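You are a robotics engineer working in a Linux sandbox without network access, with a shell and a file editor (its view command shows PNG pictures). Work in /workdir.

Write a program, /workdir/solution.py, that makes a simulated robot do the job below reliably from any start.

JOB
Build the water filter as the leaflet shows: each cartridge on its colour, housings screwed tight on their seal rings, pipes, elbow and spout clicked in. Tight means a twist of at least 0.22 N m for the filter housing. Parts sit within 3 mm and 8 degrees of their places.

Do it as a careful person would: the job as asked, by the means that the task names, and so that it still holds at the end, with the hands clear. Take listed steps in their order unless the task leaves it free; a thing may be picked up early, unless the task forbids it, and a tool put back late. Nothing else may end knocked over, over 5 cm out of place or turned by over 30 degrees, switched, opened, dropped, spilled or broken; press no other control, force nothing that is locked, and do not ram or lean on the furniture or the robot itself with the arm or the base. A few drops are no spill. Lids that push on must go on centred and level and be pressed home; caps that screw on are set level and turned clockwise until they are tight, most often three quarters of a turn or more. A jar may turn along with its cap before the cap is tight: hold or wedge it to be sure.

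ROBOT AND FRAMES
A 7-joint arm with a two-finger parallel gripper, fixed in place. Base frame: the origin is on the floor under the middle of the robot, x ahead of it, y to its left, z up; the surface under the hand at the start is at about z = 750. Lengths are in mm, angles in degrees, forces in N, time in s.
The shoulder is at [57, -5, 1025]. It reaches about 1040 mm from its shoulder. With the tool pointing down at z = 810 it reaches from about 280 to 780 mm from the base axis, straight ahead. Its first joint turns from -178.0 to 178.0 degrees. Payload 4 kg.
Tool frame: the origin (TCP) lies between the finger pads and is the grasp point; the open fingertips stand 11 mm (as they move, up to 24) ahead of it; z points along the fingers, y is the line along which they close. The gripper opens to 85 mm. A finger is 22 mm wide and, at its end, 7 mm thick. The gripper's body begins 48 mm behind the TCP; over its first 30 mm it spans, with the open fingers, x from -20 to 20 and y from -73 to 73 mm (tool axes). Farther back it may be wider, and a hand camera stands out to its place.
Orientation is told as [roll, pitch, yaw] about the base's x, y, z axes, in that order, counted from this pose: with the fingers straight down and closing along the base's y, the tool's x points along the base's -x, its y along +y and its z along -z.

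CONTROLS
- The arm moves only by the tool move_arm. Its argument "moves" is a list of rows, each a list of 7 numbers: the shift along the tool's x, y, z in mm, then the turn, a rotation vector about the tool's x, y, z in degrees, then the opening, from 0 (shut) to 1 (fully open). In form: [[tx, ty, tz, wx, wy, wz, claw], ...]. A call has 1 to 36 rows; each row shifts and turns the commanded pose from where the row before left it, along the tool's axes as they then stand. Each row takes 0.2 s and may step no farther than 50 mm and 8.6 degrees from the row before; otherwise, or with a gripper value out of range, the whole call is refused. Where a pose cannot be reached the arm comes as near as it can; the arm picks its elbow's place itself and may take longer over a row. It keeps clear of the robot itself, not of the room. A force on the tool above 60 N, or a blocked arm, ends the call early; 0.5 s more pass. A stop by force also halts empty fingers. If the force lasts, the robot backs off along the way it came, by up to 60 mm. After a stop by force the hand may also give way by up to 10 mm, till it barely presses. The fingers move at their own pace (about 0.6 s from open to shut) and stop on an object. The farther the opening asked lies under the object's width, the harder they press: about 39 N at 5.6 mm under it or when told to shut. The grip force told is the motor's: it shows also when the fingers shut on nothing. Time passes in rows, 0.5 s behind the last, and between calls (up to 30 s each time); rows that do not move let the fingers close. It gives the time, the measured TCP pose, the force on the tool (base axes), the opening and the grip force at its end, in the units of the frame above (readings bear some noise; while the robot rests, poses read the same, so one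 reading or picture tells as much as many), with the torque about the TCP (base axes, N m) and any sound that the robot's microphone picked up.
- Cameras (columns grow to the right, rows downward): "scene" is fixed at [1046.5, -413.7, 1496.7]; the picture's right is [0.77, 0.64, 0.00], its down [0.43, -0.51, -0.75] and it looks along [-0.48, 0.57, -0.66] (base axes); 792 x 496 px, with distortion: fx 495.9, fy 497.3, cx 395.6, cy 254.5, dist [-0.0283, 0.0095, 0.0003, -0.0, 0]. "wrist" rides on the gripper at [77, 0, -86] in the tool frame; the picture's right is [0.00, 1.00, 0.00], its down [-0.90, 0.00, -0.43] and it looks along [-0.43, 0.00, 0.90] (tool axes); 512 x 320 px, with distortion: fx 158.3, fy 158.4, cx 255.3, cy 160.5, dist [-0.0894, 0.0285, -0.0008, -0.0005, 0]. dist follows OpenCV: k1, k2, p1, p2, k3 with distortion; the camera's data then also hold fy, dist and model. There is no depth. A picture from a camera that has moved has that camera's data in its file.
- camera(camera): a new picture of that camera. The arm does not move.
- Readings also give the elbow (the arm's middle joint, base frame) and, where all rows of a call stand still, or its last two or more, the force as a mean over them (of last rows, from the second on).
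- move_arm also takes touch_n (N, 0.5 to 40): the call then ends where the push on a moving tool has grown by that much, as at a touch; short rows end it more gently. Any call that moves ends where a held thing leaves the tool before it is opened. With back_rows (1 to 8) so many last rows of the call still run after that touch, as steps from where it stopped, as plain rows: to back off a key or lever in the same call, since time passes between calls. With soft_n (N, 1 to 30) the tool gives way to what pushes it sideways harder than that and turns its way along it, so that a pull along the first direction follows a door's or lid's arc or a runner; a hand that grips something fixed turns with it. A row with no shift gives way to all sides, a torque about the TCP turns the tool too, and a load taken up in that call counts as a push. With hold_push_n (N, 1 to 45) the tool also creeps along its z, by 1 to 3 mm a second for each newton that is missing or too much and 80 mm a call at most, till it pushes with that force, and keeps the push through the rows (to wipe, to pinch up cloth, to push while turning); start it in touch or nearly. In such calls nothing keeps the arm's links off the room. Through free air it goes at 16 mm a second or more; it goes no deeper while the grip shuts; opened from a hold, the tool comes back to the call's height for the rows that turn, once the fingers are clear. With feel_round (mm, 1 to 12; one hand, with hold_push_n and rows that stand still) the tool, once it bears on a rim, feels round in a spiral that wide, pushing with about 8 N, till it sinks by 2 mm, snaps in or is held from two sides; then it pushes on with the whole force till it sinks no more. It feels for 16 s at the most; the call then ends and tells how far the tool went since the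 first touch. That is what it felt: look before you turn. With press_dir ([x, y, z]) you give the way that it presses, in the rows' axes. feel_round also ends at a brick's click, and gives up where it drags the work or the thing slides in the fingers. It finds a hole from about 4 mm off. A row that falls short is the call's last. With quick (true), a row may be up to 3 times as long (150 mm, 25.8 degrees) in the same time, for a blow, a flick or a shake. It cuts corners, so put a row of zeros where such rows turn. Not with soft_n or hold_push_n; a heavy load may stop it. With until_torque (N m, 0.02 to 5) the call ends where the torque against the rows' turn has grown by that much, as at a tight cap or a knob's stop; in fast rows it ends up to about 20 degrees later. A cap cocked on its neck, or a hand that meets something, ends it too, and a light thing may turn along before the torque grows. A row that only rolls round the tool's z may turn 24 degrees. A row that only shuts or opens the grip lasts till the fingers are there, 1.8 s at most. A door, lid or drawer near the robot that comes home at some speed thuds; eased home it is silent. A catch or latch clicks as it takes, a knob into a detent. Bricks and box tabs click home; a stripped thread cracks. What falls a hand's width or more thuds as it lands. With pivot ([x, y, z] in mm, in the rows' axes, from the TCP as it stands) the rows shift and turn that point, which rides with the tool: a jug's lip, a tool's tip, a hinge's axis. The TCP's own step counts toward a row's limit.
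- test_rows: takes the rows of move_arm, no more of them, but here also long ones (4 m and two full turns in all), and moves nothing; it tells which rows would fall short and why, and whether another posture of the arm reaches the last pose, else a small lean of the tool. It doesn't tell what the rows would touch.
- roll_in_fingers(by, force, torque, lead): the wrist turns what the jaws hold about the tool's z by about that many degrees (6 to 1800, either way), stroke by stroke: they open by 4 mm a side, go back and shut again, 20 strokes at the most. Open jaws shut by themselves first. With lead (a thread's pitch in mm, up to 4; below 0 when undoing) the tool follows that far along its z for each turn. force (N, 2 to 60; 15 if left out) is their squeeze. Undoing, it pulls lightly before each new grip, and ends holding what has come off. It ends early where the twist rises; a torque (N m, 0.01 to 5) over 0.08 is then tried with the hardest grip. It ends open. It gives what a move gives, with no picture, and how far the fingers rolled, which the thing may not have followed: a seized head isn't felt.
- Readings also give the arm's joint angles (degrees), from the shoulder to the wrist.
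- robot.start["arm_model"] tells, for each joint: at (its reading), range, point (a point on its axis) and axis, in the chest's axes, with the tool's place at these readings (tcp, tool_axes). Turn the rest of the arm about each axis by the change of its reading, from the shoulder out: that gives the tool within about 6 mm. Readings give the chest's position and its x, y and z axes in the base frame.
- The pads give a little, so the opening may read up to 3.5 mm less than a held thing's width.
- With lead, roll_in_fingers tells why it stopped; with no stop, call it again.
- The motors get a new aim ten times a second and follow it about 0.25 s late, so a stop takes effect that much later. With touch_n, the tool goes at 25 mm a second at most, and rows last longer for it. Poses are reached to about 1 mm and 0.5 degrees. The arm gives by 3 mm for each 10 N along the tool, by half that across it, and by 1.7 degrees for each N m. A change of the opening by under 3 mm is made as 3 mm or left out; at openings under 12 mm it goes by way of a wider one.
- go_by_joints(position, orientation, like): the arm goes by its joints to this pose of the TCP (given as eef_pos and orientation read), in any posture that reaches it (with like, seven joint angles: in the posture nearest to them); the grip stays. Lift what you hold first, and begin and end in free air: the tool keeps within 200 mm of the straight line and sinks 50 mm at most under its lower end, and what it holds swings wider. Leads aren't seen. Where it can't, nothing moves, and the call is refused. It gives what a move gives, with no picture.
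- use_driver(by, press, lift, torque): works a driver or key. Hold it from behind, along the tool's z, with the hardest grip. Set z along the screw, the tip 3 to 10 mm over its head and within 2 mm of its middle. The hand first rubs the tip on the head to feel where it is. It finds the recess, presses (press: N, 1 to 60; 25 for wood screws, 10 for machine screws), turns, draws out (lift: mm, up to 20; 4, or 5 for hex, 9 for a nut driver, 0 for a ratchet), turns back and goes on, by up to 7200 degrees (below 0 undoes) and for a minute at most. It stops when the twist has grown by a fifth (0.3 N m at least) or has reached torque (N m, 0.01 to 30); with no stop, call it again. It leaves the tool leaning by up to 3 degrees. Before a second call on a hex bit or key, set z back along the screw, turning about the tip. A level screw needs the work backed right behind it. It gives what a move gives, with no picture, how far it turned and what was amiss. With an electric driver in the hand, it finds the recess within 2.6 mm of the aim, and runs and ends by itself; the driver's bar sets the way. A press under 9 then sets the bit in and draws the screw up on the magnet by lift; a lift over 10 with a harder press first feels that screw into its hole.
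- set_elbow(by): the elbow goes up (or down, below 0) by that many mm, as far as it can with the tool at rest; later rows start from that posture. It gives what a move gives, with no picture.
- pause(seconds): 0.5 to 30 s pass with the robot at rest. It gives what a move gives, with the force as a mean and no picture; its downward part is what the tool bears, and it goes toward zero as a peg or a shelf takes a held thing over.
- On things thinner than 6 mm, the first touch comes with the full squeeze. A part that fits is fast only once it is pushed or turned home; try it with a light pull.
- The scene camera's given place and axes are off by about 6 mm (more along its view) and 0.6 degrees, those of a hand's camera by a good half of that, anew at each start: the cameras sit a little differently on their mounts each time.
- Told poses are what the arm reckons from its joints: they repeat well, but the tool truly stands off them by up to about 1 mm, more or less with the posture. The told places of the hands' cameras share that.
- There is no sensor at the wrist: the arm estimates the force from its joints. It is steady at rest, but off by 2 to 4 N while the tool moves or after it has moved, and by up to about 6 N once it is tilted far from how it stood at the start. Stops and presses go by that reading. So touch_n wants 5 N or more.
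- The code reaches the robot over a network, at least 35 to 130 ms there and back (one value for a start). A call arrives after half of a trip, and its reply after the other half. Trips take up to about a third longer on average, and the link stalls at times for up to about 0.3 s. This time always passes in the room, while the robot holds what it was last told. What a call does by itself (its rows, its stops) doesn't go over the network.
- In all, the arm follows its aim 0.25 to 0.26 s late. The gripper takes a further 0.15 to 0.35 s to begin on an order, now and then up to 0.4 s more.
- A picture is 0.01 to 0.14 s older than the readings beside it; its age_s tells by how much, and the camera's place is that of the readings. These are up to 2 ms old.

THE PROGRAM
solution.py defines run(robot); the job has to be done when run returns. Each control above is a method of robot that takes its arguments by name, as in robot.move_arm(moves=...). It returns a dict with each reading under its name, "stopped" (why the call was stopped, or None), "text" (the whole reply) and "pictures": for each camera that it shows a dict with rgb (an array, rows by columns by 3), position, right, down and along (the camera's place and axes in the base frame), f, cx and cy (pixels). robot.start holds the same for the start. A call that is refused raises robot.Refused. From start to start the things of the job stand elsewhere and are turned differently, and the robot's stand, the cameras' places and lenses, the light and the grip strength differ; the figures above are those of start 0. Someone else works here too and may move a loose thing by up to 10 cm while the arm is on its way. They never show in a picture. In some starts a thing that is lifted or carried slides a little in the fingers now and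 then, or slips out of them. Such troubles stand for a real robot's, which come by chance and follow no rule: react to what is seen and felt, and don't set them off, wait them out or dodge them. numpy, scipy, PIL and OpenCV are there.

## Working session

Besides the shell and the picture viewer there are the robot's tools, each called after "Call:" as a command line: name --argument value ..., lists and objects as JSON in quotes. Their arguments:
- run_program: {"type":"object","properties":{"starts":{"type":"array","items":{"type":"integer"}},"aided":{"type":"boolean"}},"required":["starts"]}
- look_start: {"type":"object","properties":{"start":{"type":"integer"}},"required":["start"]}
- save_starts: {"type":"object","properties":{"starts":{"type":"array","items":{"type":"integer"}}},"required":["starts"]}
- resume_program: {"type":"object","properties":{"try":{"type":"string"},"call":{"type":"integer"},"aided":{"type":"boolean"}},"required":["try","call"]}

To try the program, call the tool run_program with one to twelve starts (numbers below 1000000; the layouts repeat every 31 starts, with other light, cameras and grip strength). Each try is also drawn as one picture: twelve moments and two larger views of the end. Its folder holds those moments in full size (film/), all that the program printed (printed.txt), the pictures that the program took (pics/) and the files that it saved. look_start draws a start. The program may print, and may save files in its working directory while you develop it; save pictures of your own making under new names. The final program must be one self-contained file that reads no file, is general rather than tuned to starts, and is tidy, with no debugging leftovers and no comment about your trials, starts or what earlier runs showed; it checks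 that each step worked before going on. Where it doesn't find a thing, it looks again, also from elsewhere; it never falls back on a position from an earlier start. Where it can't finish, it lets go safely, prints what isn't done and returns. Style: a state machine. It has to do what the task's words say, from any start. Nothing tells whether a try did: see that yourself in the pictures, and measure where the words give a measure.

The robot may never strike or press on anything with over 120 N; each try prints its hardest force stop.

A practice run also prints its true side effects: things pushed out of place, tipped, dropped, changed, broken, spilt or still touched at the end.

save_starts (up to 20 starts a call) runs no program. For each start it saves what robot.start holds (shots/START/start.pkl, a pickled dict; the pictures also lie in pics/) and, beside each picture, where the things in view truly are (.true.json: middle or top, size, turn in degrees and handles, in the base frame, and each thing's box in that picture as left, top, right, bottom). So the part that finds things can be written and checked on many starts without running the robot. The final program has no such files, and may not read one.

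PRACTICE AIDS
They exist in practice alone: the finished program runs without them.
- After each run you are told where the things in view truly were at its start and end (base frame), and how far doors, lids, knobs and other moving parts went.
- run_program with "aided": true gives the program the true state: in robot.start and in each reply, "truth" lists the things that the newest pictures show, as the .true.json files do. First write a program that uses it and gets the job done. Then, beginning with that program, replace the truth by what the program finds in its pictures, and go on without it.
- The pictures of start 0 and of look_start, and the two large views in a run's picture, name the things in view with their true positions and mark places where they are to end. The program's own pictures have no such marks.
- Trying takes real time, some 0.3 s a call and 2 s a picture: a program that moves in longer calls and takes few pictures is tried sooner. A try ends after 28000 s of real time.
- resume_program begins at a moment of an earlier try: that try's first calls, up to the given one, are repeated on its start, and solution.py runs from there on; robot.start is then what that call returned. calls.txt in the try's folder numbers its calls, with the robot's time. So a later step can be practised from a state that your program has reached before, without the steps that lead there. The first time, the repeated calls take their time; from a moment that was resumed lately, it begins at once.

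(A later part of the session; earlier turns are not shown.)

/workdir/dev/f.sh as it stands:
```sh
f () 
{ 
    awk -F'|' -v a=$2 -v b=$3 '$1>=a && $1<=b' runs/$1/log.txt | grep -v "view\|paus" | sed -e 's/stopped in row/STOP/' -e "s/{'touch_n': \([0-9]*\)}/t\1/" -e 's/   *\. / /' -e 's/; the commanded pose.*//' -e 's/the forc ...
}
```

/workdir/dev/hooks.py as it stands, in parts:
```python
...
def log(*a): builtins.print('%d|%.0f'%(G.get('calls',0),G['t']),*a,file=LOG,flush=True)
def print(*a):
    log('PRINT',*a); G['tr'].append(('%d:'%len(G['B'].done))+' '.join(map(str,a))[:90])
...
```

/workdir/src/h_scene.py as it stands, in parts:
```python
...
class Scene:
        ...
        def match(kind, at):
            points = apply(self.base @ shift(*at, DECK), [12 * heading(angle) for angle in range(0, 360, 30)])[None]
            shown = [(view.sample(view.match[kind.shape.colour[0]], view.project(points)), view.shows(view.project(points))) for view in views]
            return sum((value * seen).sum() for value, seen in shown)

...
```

```bash
cd /workdir; cat > dev/sum.py <<'E'
import sys,re
AB=dict(FIND_KIT='KIT',SURVEY='SURVEY',NEXT_STEP='\n',LOCATE='L',PLAN='',PICK='P',CARRY='C',SEAT='S',SET_DOWN='down',CHECK='c',PRESS='PRESS',SWIVEL='sw',SCREW='scr',INSPECT='INS',RECOVER='REC',GIVE_UP='GIVE')
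for r in sys.argv[1:]:
    ev=[]
    for l in open(f'/workdir/runs/{r}/log.txt'):
        m=re.match(r'(\d+)\|(\d+) ([A-Z_]+) (\d+) (.*?) ?real',l)
        if m: ev.append((int(m[1]),int(m[2]),m[3],m[5]))
    out=r
    for (c,t,s,k),(_,t2,_,_) in zip(ev,ev[1:]+ev[-1:]):
        if s=='NEXT_STEP': out+='\n %d|%d %s:'%(c,t,k[:6])
        elif AB[s]: out+=' %s%d'%(AB[s],t2-t)
    print(out)
E
python3 dev/sum.py 015_start37 015_start53 015_start34; grep -h "curve\|twist" runs/015_*/log.txt | cut -c1-100
```

```text
015_start37 KIT72
 49|72 pipe: L37 P17 C10 S18 c5
 94|159 pipe: L9 P17 C11 S19 c5
 140|220 elbow: L9 P27 C14 down12 L9 P22 C11 S20 c6 sw17 c6
 239|373 seal r: L9 P17 C9 S13 c4 PRESS29 c4 PRESS30 c5
 336|493 seal r: L8 P17 C8 S14 c4 PRESS23 c5 PRESS30 c5 PRESS26 c5
 454|638 seal r: L8 P16 C9 S11 c5
 495|687 sedime: L9 P13 C8 S6 REC10 down12 SURVEY31
 571|776 sedime: L21 P12 C9 S50 c3
 636|871 carbon: L8 P13 C9 S57 c4
 706|962 minera: L9 P13 C10 S76 c3
 787|1073 housin: L7 P11 C7 S24 c3 scr113
 866|1238 housin: L8 P11 C7 S26 c3 scr170
 974|1463 housin: L7 P12 C5 S23 c3 scr151 scr52 scr54 scr43
 1195|1813 spout: L7 P25 C16 down13 L11 P27 C13 S21 c6 sw14 c5 sw15 c4
 1311|1990 : INS0
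015_start53 KIT64
 49|64 pipe: L35 P15 C9 S21 c4
 97|148 pipe: L8 P17 C10 S20 c4
 145|207 elbow: L8 P23 C15 S18 c9 sw28 c6 sw15 c6
 224|335 seal r: L10 P17 C8 S11 c5 PRESS31 c4
 293|421 seal r: L9 P15 C9 S13 c6 PRESS30 c5
 364|508 seal r: L8 P17 C9 S13 c7 PRESS29 c5
 434|596 sedime: L9 P12 C9 S5 REC11 down12 SURVEY32
 510|686 sedime: L21 P14 C9 S25 c4
 557|759 carbon: L8 P13 C10 S123 REC1 REC2 REC2 SURVEY105
 756|1023 minera: L31 P13 C11 S18 c4
 801|1100 housin: L6 P12 C7 S16 c4 scr151 scr48 scr49 scr49 scr0 REC2 SURVEY29
 1072|1473 housin: L20 REC2 SURVEY31
 1111|1526 housin: L18 REC1 SURVEY33
 1150|1578 housin: L16 REC2 SURVEY32
 1189|1628 housin: L19 P11 C5 S16 c4 scr160 scr47 scr48
 1400|1938 spout: L9 P22 REC1 SURVEY30
 1451|2000 spout: L32 P22 REC1 SURVEY104
 1556|2159 spout: L31 P16 C15 down11 L10 P21 C14 down12 L9 P23 C12 S22 c7 sw16 c5
 1689|2383 :
015_start34 KIT66
 49|66 pipe: L35 P17 C10 S20 c4
 97|152 pipe: L8 P24 C11 down11 L8 P20 C11 S21 c9 REC1 SURVEY106 REC27 SURVEY102
 350|511 elbow: L35 P31 C13 S3 REC14 down12 SURVEY125
 479|744 elbow: L38 P30 C12 S3 REC13 down12 SURVEY123
 608|975 elbow: L37 P27 C13 S1 REC13 down11 SURVEY118
 733|1195 seal r: L38 P15 C9 S11 c5
 773|1273 seal r: L9 P18 C8 S13 c5 PRESS22 c5 PRESS32 c4
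 868|1389 seal r: L9 P17 C10 S13 c5
 910|1443 sedime: L8 P12 C8 S59 c4
 983|1534 carbon: L7 P11 C9 S39 REC12 down10 SURVEY109
 1134|1731 carbon: L36 P12 C9 S1 REC11 down11 SURVEY113
 1258|1924 carbon: L36 P12 C10 S1 REC11 down11 SURVEY112
 1382|2117 minera: L28 P14 C10 S20 c4
 1426|2193 housin: L7 P11 C7 S20 c3 scr155
 1541|2396 housin:
1501|2348  curve [-0.21, -0.06, -0.03, -0.13, -0.17, -0.16, -0.15]
1501|2348  twist -0.15
1509|2358  curve [-0.4, -0.18, 0.04, 0.27]
1509|2358  twist 0.27
1517|2367  curve [-0.38, -0.23, -0.03, 0.23]
1517|2367  twist 0.23
1525|2376  curve [-0.37, 0.0, -0.03, 0.21]
1525|2376  twist 0.21
1533|2385  curve [-0.23, 0.07, 0.08, 0.36]
1533|2385  twist 0.36
859|1230  twist 0.30
949|1430  twist 0.03
955|1439  twist 0.20
961|1446  twist 0.02
967|1453  twist 0.30
1047|1621  twist 0.26
1053|1634  twist 0.21
1059|1640  twist 0.01
1065|1647  twist 0.14
1071|1654  twist 0.06
1088|1679  twist -0.06
1094|1686  twist 0.07
1100|1692  twist -0.01
1106|1699  twist -0.03
1112|1706  twist 0.03
1129|1731  twist 0.03
1135|1737  twist -0.03
1141|1744  twist 0.03
1147|1751  twist -0.03
1153|1758  twist -0.08
1170|1784  twist 0.00
1176|1790  twist 0.08
1182|1797  twist -0.03
1188|1803  twist 0.30
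881|1255  twist 0.21
887|1265  twist 0.25
893|1272  twist -0.02
899|1279  twist 0.04
905|1285  twist -0.02
923|1308  twist 0.08
929|1315  twist -0.01
935|1322  twist 0.01
941|1328  twist -0.18
947|1334  twist 0.03
965|1357  twist -0.01
971|1364  twist 0.00
977|1370  twist 0.04
983|1376  twist 0.01
989|1383  twist 0.06
1007|1406  twist -0.02
1013|1412  twist -0.03
1019|1418  twist -0.01
1025|1426  twist 0.28
1031|1432  twist 0.03
1284|1806  twist 0.25
1290|1814  twist 0.26
1296|1821  twist 0.10
1302|1827  twist 0.00
1308|1834  twist 0.23
1326|1855  twist -0.15
1332|1861  twist 0.18
1338|1867  twist 0.01
1344|1874  twist -0.06
1350|1880  twist 0.17
1368|1904  twist 0.07
1374|1910  twist 0.07
1380|1916  twist 0.02
1386|1922  twist 0.15
1392|1928  twist 0.29
```

View /workdir/runs/015_start37/film.png

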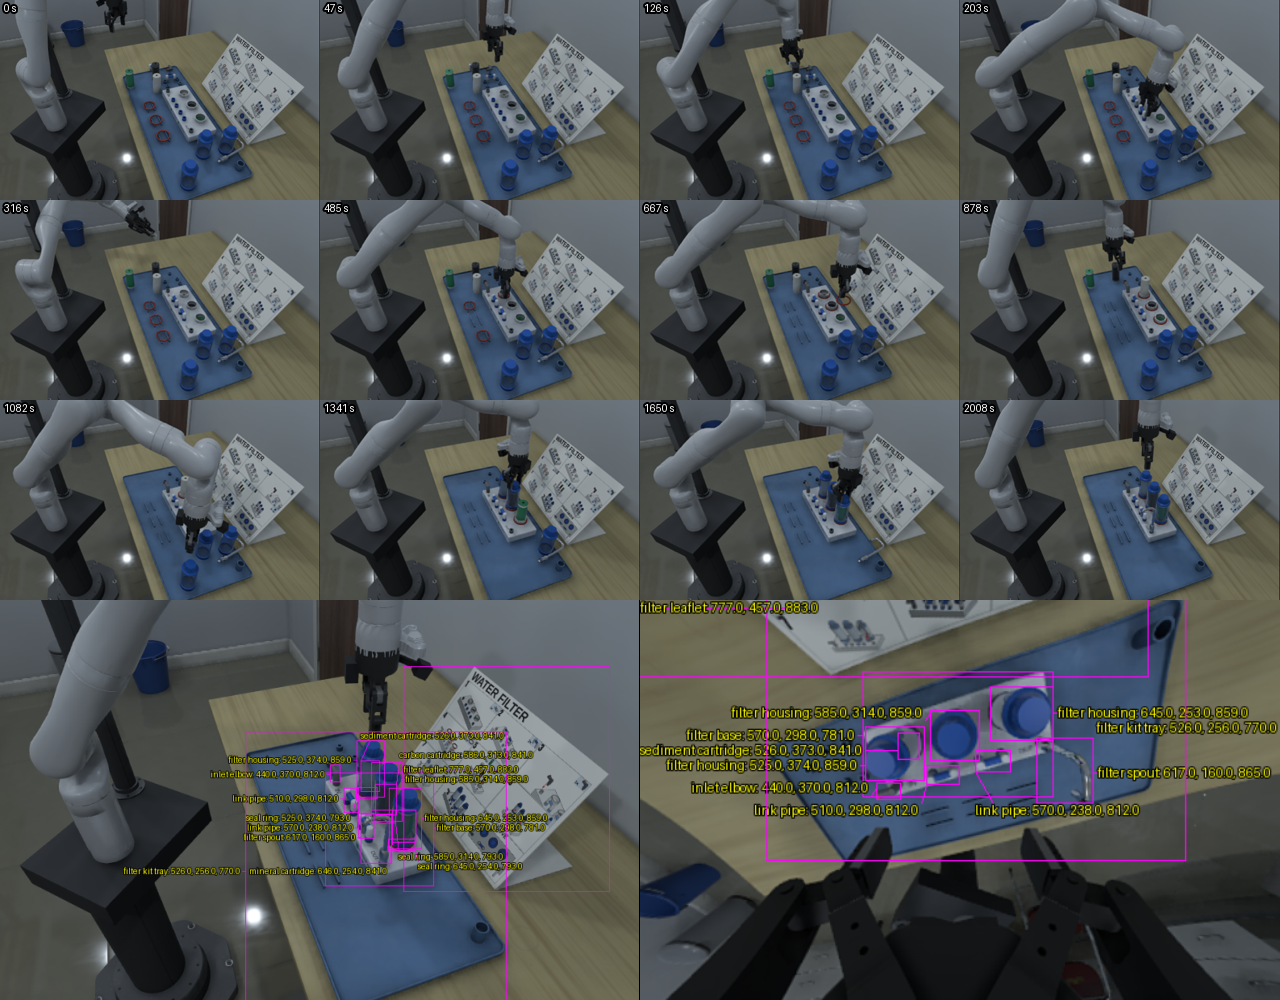

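```bash
cd /workdir && . dev/f.sh; f 015_start37 836 862 120 | sed "s/{'until_torque': 0.4}/UT/"; echo; f 015_start37 940 968 120 | sed "s/{'until_torque': 0.4}/UT/"
```

```text
836 move 1  p [525.3 373.4 937.1] F [0.3 -0.3 2.6] Mz 0.14 w 34.7   
837 move 34 UT p [524.8 374.8 935.0] F [-2.0 2.0 9.7] Mz 0.09 w 34.7   
838 move 1  p [524.7 374.8 934.9] F [-1.1 -0.0 1.7] Mz 0.06 w 45.6   
839 move 35  p [524.6 373.1 935.4] F [-0.8 -0.5 -1.2] Mz 0.01 w 45.6   
840 move 1 t9 p [524.7 373.3 931.5] F [-0.1 1.3 1.9] Mz 0.08 w 45.6   
841 move 1  p [525.3 373.6 935.2] F [0.4 0.2 6.4] Mz -0.07 w 33.9   
842 move 34 UT p [524.6 374.4 933.4] F [-0.3 1.2 9.8] Mz 0.02 w 33.9   
843 move 1  p [524.6 374.4 933.3] F [-0.7 -0.2 -0.1] Mz 0.01 w 45.9   
844 move 35  p [524.9 372.8 931.8] F [-0.8 -1.6 1.0] Mz 0.14 w 45.9   
845 move 1 t9 p [525.3 373.5 929.0] F [-0.6 -0.5 3.7] Mz 0.06 w 45.9   
846 move 1  p [524.9 373.9 932.6] F [-1.4 -0.1 7.0] Mz -0.18 w 34.7   
847 move 34 UT p [524.7 373.6 930.5] F [-2.0 1.8 10.1] Mz 0.02 w 34.7   
848 move 1  p [524.6 373.5 930.4] F [-1.0 0.8 -1.0] Mz -0.01 w 45.6   
849 move 35  p [524.4 373.2 928.4] F [-2.1 1.3 0.0] Mz 0.10 w 45.6   
850 move 1 t9 p [524.9 373.8 927.0] F [-2.7 0.8 4.0] Mz 0.19 w 45.9   
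851 move 1  p [524.9 373.8 930.4] F [-3.6 -1.2 8.1] Mz -0.01 w 33.9   
852 move 34 UT p [524.9 373.5 928.4] F [-4.3 1.0 14.1] Mz 0.01 w 33.9   
853 move 1  p [524.9 373.4 928.3] F [-2.6 0.6 1.6] Mz 0.00 w 45.6   
854 move 35  p [524.7 373.4 926.1] F [-1.5 -0.1 2.4] Mz 0.00 w 45.9   
855 move 1 t9 p [524.7 373.6 925.7] F [-2.8 -2.1 9.1] Mz -0.01 w 46.8   
856 move 1  p [525.3 373.6 929.4] F [-2.4 -1.4 13.4] Mz -0.01 w 34.4   
857 move 34 UT p [524.9 373.6 927.7] F [-0.8 -1.7 1.6] Mz -0.23 w 34.4 STOP 34: the torque grew by th
858 move 4  p [524.9 373.6 927.7] F [-0.8 -2.3 0.5] Mz 0.38 w 34.4   
859 move 1  p [524.9 373.6 927.7] F [-1.6 -2.1 -0.2] Mz 0.08 w 45.9   
859  twist 0.30
860 move 3  p [524.7 374.1 963.1] F [0.3 -0.5 -0.7] Mz 0.02 w 46.5   
861 move 15  p [432.7 422.4 923.8] F [-0.7 -1.7 -1.0] Mz -0.09 w 46.5   

940 move 1 t9 p [585.7 312.8 926.6] F [-0.8 2.1 9.1] Mz -0.07 w 46.8   
941 move 1  p [585.7 313.0 930.8] F [-2.5 0.9 11.7] Mz -0.08 w 34.4 STOP 1: the held thing left the tool
942 move 34 UT p [584.8 314.1 928.6] F [-0.1 2.0 7.8] Mz -0.02 w 34.4   
943 move 1  p [584.7 314.0 928.4] F [0.0 -0.7 -0.6] Mz -0.07 w 45.9   
944 move 35  p [584.4 312.2 928.2] F [-1.9 -1.1 -0.3] Mz -0.06 w 45.9   
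945 move 1 t9 p [585.2 312.6 925.0] F [-0.8 -1.0 1.7] Mz -0.05 w 46.5   
946 move 1  p [585.0 312.8 929.0] F [-0.7 -0.1 6.4] Mz -0.11 w 34.7   
947 move 34 UT p [584.4 312.5 928.2] F [0.5 0.5 -2.4] Mz -0.21 w 34.7 STOP 15: the torque grew by the
948 move 4  p [584.4 312.5 928.2] F [-0.5 -0.6 -2.5] Mz 0.02 w 34.7   
949 move 1  p [584.4 312.5 928.1] F [-0.8 -0.7 -2.8] Mz -0.01 w 46.5   
949  twist 0.03
950 move 14  p [585.0 312.9 929.3] F [-1.3 -2.6 -1.3] Mz -0.04 w 46.5   
951 move 1 t9 p [585.2 312.7 924.3] F [-1.7 -1.7 1.2] Mz 0.11 w 46.5   
952 move 1  p [585.5 312.8 928.2] F [-1.9 -2.9 4.0] Mz 0.00 w 34.7   
953 move 34 UT p [585.8 312.6 928.0] F [0.2 1.3 0.8] Mz -0.30 w 34.7 STOP 2: the torque grew by the a
954 move 4  p [585.8 312.6 928.0] F [1.1 1.4 1.0] Mz 0.14 w 34.7   
955 move 1  p [585.7 312.6 928.0] F [-0.5 0.8 0.7] Mz -0.06 w 45.6   
955  twist 0.20
956 move 2  p [584.8 313.4 930.0] F [-1.4 -1.7 0.5] Mz 0.11 w 45.6   
957 move 1 t9 p [584.7 313.3 924.7] F [-2.1 -0.2 2.2] Mz 0.01 w 45.6   
958 move 1  p [585.2 313.1 927.8] F [-2.5 -0.1 4.4] Mz 0.00 w 34.7   
959 move 34 UT p [585.5 312.9 927.7] F [-3.1 -1.3 0.7] Mz -0.54 w 34.4 STOP 2: the torque grew by the
960 move 4  p [585.5 312.9 927.7] F [-3.3 -2.0 0.2] Mz -0.06 w 34.4   
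961 move 1  p [585.5 312.8 927.8] F [-3.6 -2.3 0.2] Mz -0.08 w 46.5   
961  twist 0.02
962 move 1  p [584.4 312.6 929.4] F [-0.6 -0.8 -1.7] Mz -0.05 w 46.5   
963 move 1 t9 p [584.7 313.3 924.4] F [-2.4 -2.0 0.9] Mz 0.03 w 46.5   
964 move 1  p [585.0 313.2 928.3] F [-2.5 -1.8 3.3] Mz -0.04 w 33.9   
965 move 34 UT p [585.3 313.1 928.2] F [-2.0 -1.0 0.0] Mz -0.22 w 33.9 STOP 2: the torque grew by the
966 move 4  p [585.3 313.1 928.2] F [-2.0 -1.4 -0.7] Mz 0.25 w 33.9   
967 move 1  p [585.2 313.1 928.2] F [-2.4 -1.4 -0.4] Mz -0.05 w 45.9   
967  twist 0.30
968 move 3  p [584.7 314.1 963.8] F [-2.4 0.3 0.1] Mz -0.08 w 45.9   
```

```bash
cd /workdir; wc -l src/*.py dev/*.py; ls runs
```

```text
    92 src/a_head.py
   114 src/b_shape.py
    46 src/c_parts.py
   221 src/d_view.py
   104 src/d_w_search.py
    65 src/e_hand.py
   239 src/f_arm.py
   128 src/g_kinds.py
   198 src/h_scene.py
   239 src/i_plan.py
    92 src/j_move.py
   506 src/k_machine.py
    11 dev/cam.py
    57 dev/e1.py
    63 dev/e2.py
    29 dev/e3.py
     7 dev/ed.py
    21 dev/geo2.py
    13 dev/geo3.py
    34 dev/geo4.py
    56 dev/geo5.py
    36 dev/geo_base.py
    58 dev/geo_parts.py
    28 dev/geolib.py
    83 dev/hooks.py
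    39 dev/lib.py
    19 dev/lv.py
     8 dev/mont.py
     4 dev/short.py
     9 dev/show.py
    12 dev/sum.py
    30 dev/survey.py
    10 dev/t.py
    15 dev/t1.py
    35 dev/t2.py
    13 dev/t3.py
    14 dev/t4.py
     9 dev/t5.py
     9 dev/t6.py
     7 dev/truth.py
    21 dev/tsearch.py
     4 dev/v1.py
    24 dev/v2.py
    48 dev/x2.py
     8 dev/x4.py
    68 dev/x_head.py
    12 dev/xmini.py
  2958 total
003_start5
004_start0
005_start18
005_start29
006_start1
006_start14
006_start16
006_start20
006_start22
006_start24
006_start26
006_start3
006_start5
006_start6
007_start29
008_start29
008_start60
008_start91
009_start29
009_start60
010_start0
010_start26
010_start29
010_start6
011_start0
012_start0
013_start29
014_start0
014_start16
014_start22
014_start6
015_start34
015_start37
015_start53
015_start88
```

```bash
cd /workdir; cat src/a_head.py src/b_shape.py src/c_parts.py
```

```text
"""Build the three-stage water filter of the leaflet.

The hand camera finds every part by its colours and its shape, and measures it again in the fingers.
A state machine takes the parts in the leaflet's order: pipes, elbow, seal rings, cartridges, housings, spout.
Lengths are in mm, angles in degrees, forces in N. A pose is a 4 x 4 matrix in the robot's base frame.
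"""
from collections import namedtuple
from copy import copy
from dataclasses import dataclass, field
from enum import Enum, auto
from itertools import combinations, permutations, product, takewhile

import cv2
import numpy as np
from scipy.optimize import least_squares
from scipy.spatial import KDTree
from scipy.spatial.transform import Rotation

cv2.setNumThreads(1)

# ---------------------------------------------------------------------------------------------- poses

X, Y, Z = np.eye(3)


def unit(v):
    v = np.asarray(v, float)
    return v / np.maximum(np.linalg.norm(v, axis=-1, keepdims=True), 1e-9)


def pose(rotation=np.eye(3), position=(0, 0, 0)):
    out = np.eye(4)
    out[:3, :3], out[:3, 3] = rotation, position
    return out


def shift(x, y=None, z=None):
    return pose(position=x if y is None else (x, y, z))


def turn(axis, angle):
    return pose(Rotation.from_rotvec(unit(axis) * angle, degrees=True).as_matrix())


def twist(six):
    """The pose given by a shift and a rotation vector."""
    return pose(cv2.Rodrigues(np.radians(six[3:6]))[0], six[:3])


def untwist(T):
    return np.r_[T[:3, 3], Rotation.from_matrix(T[:3, :3]).as_rotvec(degrees=True)]


def inverse(T):
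    return pose(T[:3, :3].T, -T[:3, :3].T @ T[:3, 3])


def apply(T, points):
    return np.asarray(points, float) @ T[:3, :3].T + T[:3, 3]


def about(point, T):
    """The motion T, carried out about a point instead of the origin."""
    return shift(point) @ T @ shift(-np.asarray(point, float))


def angle_between(a, b):
    return float(np.degrees(np.arccos(np.clip(unit(a) @ unit(b), -1, 1))))


def aligning(a, b):
    """The smallest turn that takes direction a to direction b."""
    axis = np.cross(a, b)
    return turn(axis if np.linalg.norm(axis) > 1e-9 else np.cross(a, [0.6, 0.48, 0.64]), angle_between(a, b))


def bearing(v):
    return float(np.degrees(np.arctan2(v[1], v[0])))


def heading(angle):
    return np.array([np.cos(np.radians(angle)), np.sin(np.radians(angle)), 0.0])


def wrap(angle):
    return (angle + 180) % 360 - 180


def ramp(value, zero, one):
    return np.clip((value - zero) / (one - zero), 0, 1)


# ---------------------------------------------------------------------------------------------- shapes

WHITE, PALE, GREY, BLACK, CHROME, BLUE, GREEN, RED, SLATE, GROUND, SHADE, CLEAR = range(12)
NOTHING = -1

Rod = namedtuple('Rod', 'start end radius colour bore', defaults=[0.0])


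def post(low, high, radius, colour, bore=0.0, at=(0, 0)):
    return Rod((*at, low), (*at, high), radius, colour, bore)


class Shape:
    """A solid made of coloured rods and tubes; blocks are points on further convex pieces, which only take up room."""

    def __init__(self, rods, blocks=(), backdrop=NOTHING):
        self.rods, self.backdrop = rods, backdrop
        self.start = np.array([rod.start for rod in rods], float)
        span = np.array([rod.end for rod in rods], float) - self.start
        self.length, self.axis = np.linalg.norm(span, axis=1), unit(span)
        self.radius, self.colour, self.bore = (np.array(column) for column in list(zip(*rods))[2:])
        self.pieces = [self.mantle(i, 4.0) for i in range(len(rods))] + list(blocks)
        self.skin = np.vstack(self.pieces)
        self.middle = (self.skin.min(0) + self.skin.max(0)) / 2
        self.reach = np.linalg.norm(self.skin - self.middle, axis=1).max()

    def circle(self, index, radius, spacing):
        """Radial directions round a rod, about `spacing` apart at that radius."""
        axis = self.axis[index]
        u = unit(np.cross(axis, X if abs(axis[0]) < 0.9 else Y))
        angles = np.linspace(0, 2 * np.pi, 4 * max(2, round(np.pi * radius / spacing / 2)), endpoint=False)
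        return np.outer(np.cos(angles), u) + np.outer(np.sin(angles), np.cross(axis, u))

    def mantle(self, index, spacing):
        """Points on a rod's surface."""
        rod = self.rods[index]
        line = np.linspace(rod.start, rod.end, 2 + int(self.length[index] / spacing / 1.5))
        points = [line[:, None] + rod.radius * self.circle(index, rod.radius, spacing)]
        for radius in np.arange(rod.radius - spacing, rod.bore - 1, -spacing):
            points.append(line[[0, -1], None] + radius * self.circle(index, radius, spacing))
        return np.vstack([ring.reshape(-1, 3) for ring in points])

    def distance(self, points):
        """The distance of points from the solid; negative inside."""
        offset = np.asarray(points)[:, None] - self.start
        along = np.einsum('nmk,mk->nm', offset, self.axis)
        radial = np.sqrt(np.maximum(np.einsum('nmk,nmk->nm', offset, offset) - along ** 2, 0))
        across = np.maximum(radial - self.radius, np.where(self.bore > 0, self.bore - radial, -np.inf))
        beyond = np.maximum(-along, along - self.length)
        outside = np.hypot(np.maximum(across, 0), np.maximum(beyond, 0))
        return (outside + np.minimum(np.maximum(across, beyond), 0)).min(1)

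    def cast(self, eye, rays):
        """How far unit rays from the eye go until they hit, and the colour that they hit."""
        offset = eye - self.start
        height = np.einsum('mk,mk->m', offset, self.axis)
        offset = offset - height[:, None] * self.axis
        climb = rays @ self.axis.T
        climb = np.where(np.abs(climb) < 1e-6, 1e-6, climb)
        ends = -height / climb, (self.length - height) / climb
        square = np.maximum(1 - climb ** 2, 1e-9)
        nearest = -(rays @ offset.T) / square
        miss = np.einsum('mk,mk->m', offset, offset) - nearest ** 2 * square

        def crossing(radius):
            half = np.sqrt(np.maximum(radius ** 2 - miss, 0) / square)
            return nearest - half, nearest + half

        (near, far), (bore_near, bore_far) = crossing(self.radius), crossing(self.bore)
        enter, leave = np.maximum(near, np.minimum(*ends)), np.minimum(far, np.maximum(*ends))
        hollow = (self.bore > 0) & (enter > bore_near) & (enter < bore_far)
        enter = np.where(hollow, bore_far, enter)
        enter = np.where((enter < leave) & (enter > 0), enter, np.inf)
        rows, first = np.arange(len(rays)), enter.argmin(1)
        depth = enter[rows, first]
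        colour = np.where(hollow[rows, first], SHADE, self.colour[first])
        return depth, np.where(np.isfinite(depth), colour, self.backdrop)

    def contours(self, eye, spacing):
        """Points on the rods' rims and flanks as seen from the eye, with tangents and the rods' colours."""
        points, tangents, colours = [], [], []

        def add(new, tangent, colour):
            points.append(new)
            tangents.append(np.broadcast_to(tangent, new.shape))
            colours.append(np.full(len(new), colour))

        for i, rod in enumerate(self.rods):
            start, axis, length = self.start[i], self.axis[i], self.length[i]
            for radius in (rod.radius, rod.bore) if rod.bore else (rod.radius,):
                ring = self.circle(i, radius, spacing)
                for along in (0, length):
                    add(start + along * axis + radius * ring, np.cross(axis, ring), rod.colour)
            toward = (eye - start) - axis * ((eye - start) @ axis)
            cosine = rod.radius / max(np.linalg.norm(toward), 1e-6)
            if cosine < 1:
                count = max(1, round(length * np.linalg.norm(toward) / np.linalg.norm(eye - start) / spacing))
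                line = start + np.outer((np.arange(count) + 0.5) / count * length, axis)
                for side in (-1, 1):
                    out = unit(toward) * cosine + side * np.cross(axis, unit(toward)) * np.sqrt(1 - cosine ** 2)
                    add(line + rod.radius * out, axis, rod.colour)
        return np.vstack(points), np.vstack(tangents), np.concatenate(colours)


def lattice(xs, ys, zs):
    return np.stack(np.meshgrid(xs, ys, zs, indexing='ij'), -1).reshape(-1, 3).astype(float)


def outline(half_x, half_y, z, spacing):
    """Points round a level rectangle."""
    xs, ys = (np.linspace(-half, half, 2 + int(2 * half / spacing)) for half in (half_x, half_y))
    return np.vstack([lattice(xs, [-half_y, half_y], [z]), lattice([-half_x, half_x], ys[1:-1], [z])])


# ---------------------------------------------------------------------------------------------- the kit

TABLE_Z, TRAY_Z = 749.7, 754.7

# The base's frame lies under its middle, with x from IN to OUT and the sockets on the -y side.
DECK, SOCKET_TOP, NECK_TOP = 36.0, 50.0, 53.0
BASE_HALF = np.array([155.0, 64.0])
PIPE_SEATS, INLET, OUTLET = ((-42.5, -42), (42.5, -42)), (-132, -42), (132, -42)
NECKS = ((-85, 22), (0, 22), (85, 22))
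STEM, STEM_RADIUS = 11.7, 4.2

PORTS = ([post(DECK, SOCKET_TOP, 8.6, BLUE, 4.6, (x + dx, y)) for x, y in PIPE_SEATS for dx in (-20, 20)]
         + [post(DECK, SOCKET_TOP, 8.5, GREY, 4.9, at) for at in (INLET, OUTLET)]
         + [post(DECK, NECK_TOP, 23.5, WHITE, 20.1, at) for at in NECKS])
BASE = Shape(PORTS + [post(DECK, DECK + 0.1, port.bore, SHADE, at=port.start[:2]) for port in PORTS], backdrop=WHITE,
             blocks=[np.vstack([lattice(np.linspace(-155, 155, 45), np.linspace(-64, 64, 19), [DECK])]
                               + [outline(*BASE_HALF, z, 7) for z in (0, 9, 18, 27)])])

# The tray's frame lies on its floor, with the rails for the rings on the -y side.
TRAY_HALF, RAIL_TOP = np.array([370.0, 160.0]), 9.4
TRAY = Shape([post(0, 11, 8.5, SLATE, 4.8, at) for at in ((-245, 115), (-205, 115), (-245, 45), (-205, 45), (-305, 95))]
             + [post(0, 36, 13.5, SLATE, 10.5, (315, 125))]
             + [Rod((x - 31, y, 7), (x + 31, y, 7), 2, SLATE) for x in (-95, 0, 95) for y in (-104, -72)]
             + [Rod((-368, y, 4), (368, y, 4), 3, SLATE) for y in (-158, 158)]
             + [Rod((x, -158, 4), (x, 158, 4), 3, SLATE) for x in (-368, 368)])

# The leaflet's frame lies on the table under the middle of its lower edge; it leans back toward +y.
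LEAFLET_HALF, LEAFLET_LENGTH, LEAFLET_LEAN = 210.0, 297.0, turn(X, -27)
LEAFLET = apply(LEAFLET_LEAN, lattice(np.linspace(-LEAFLET_HALF, LEAFLET_HALF, 43), [0], np.linspace(0, LEAFLET_LENGTH, 31)))
LEAFLET_STAND = lattice(np.linspace(-150, 150, 16), np.linspace(20, 190, 10), [3])

# Each part's frame lies at its lowest point, with z up as it is mounted.
PIPE = Shape([rod for x in (-20, 20) for rod in (post(0, STEM, STEM_RADIUS, PALE, at=(x, 0)),
                                                post(STEM, 34, 7.9, PALE, at=(x, 0)), post(34, 37, 6.6, PALE, at=(x, 0)))]
             + [Rod((-13, 0, 29.2), (13, 0, 29.2), 6.2, BLUE)])
ELBOW = Shape([post(0, STEM, STEM_RADIUS, GREY), post(STEM, 34, 7.9, GREY), post(34, 37, 6.6, GREY),
               Rod((0, 0, 29), (-25.5, 0, 29), 7, GREY), Rod((-25.5, 0, 29), (-29, 0, 29), 7.9, RED)])
HOOK = [(0, -y, z) for y, z in ((0, 120), (5, 132), (17, 139), (39, 139), (47.5, 133.5), (50.5, 125), (50.5, 111))]
SPOUT = Shape([post(0, 12, STEM_RADIUS, CHROME), post(12, 30, 9.4, CHROME), post(30, 39, 8.4, CHROME), post(39, 42, 6.8, CHROME),
               post(42, 120, 4.8, CHROME)] + [Rod(start, end, 4.8, CHROME) for start, end in zip(HOOK, HOOK[1:])])
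RING = Shape([post(0.4, 4.6, 29, RED, 24.3)])
SEDIMENT, CARBON, MINERAL = (Shape([post(0, 99, 19.3, colour, 4.6)]) for colour in (PALE, BLACK, GREEN))
HOUSING = Shape([post(0, 8, 27.6, BLUE, 24.5), post(8, 99.5, 26.8, CLEAR, 24.5), post(99.5, 103.5, 27.4, BLUE),
                 post(103.5, 127, 16.9, BLUE)])
```

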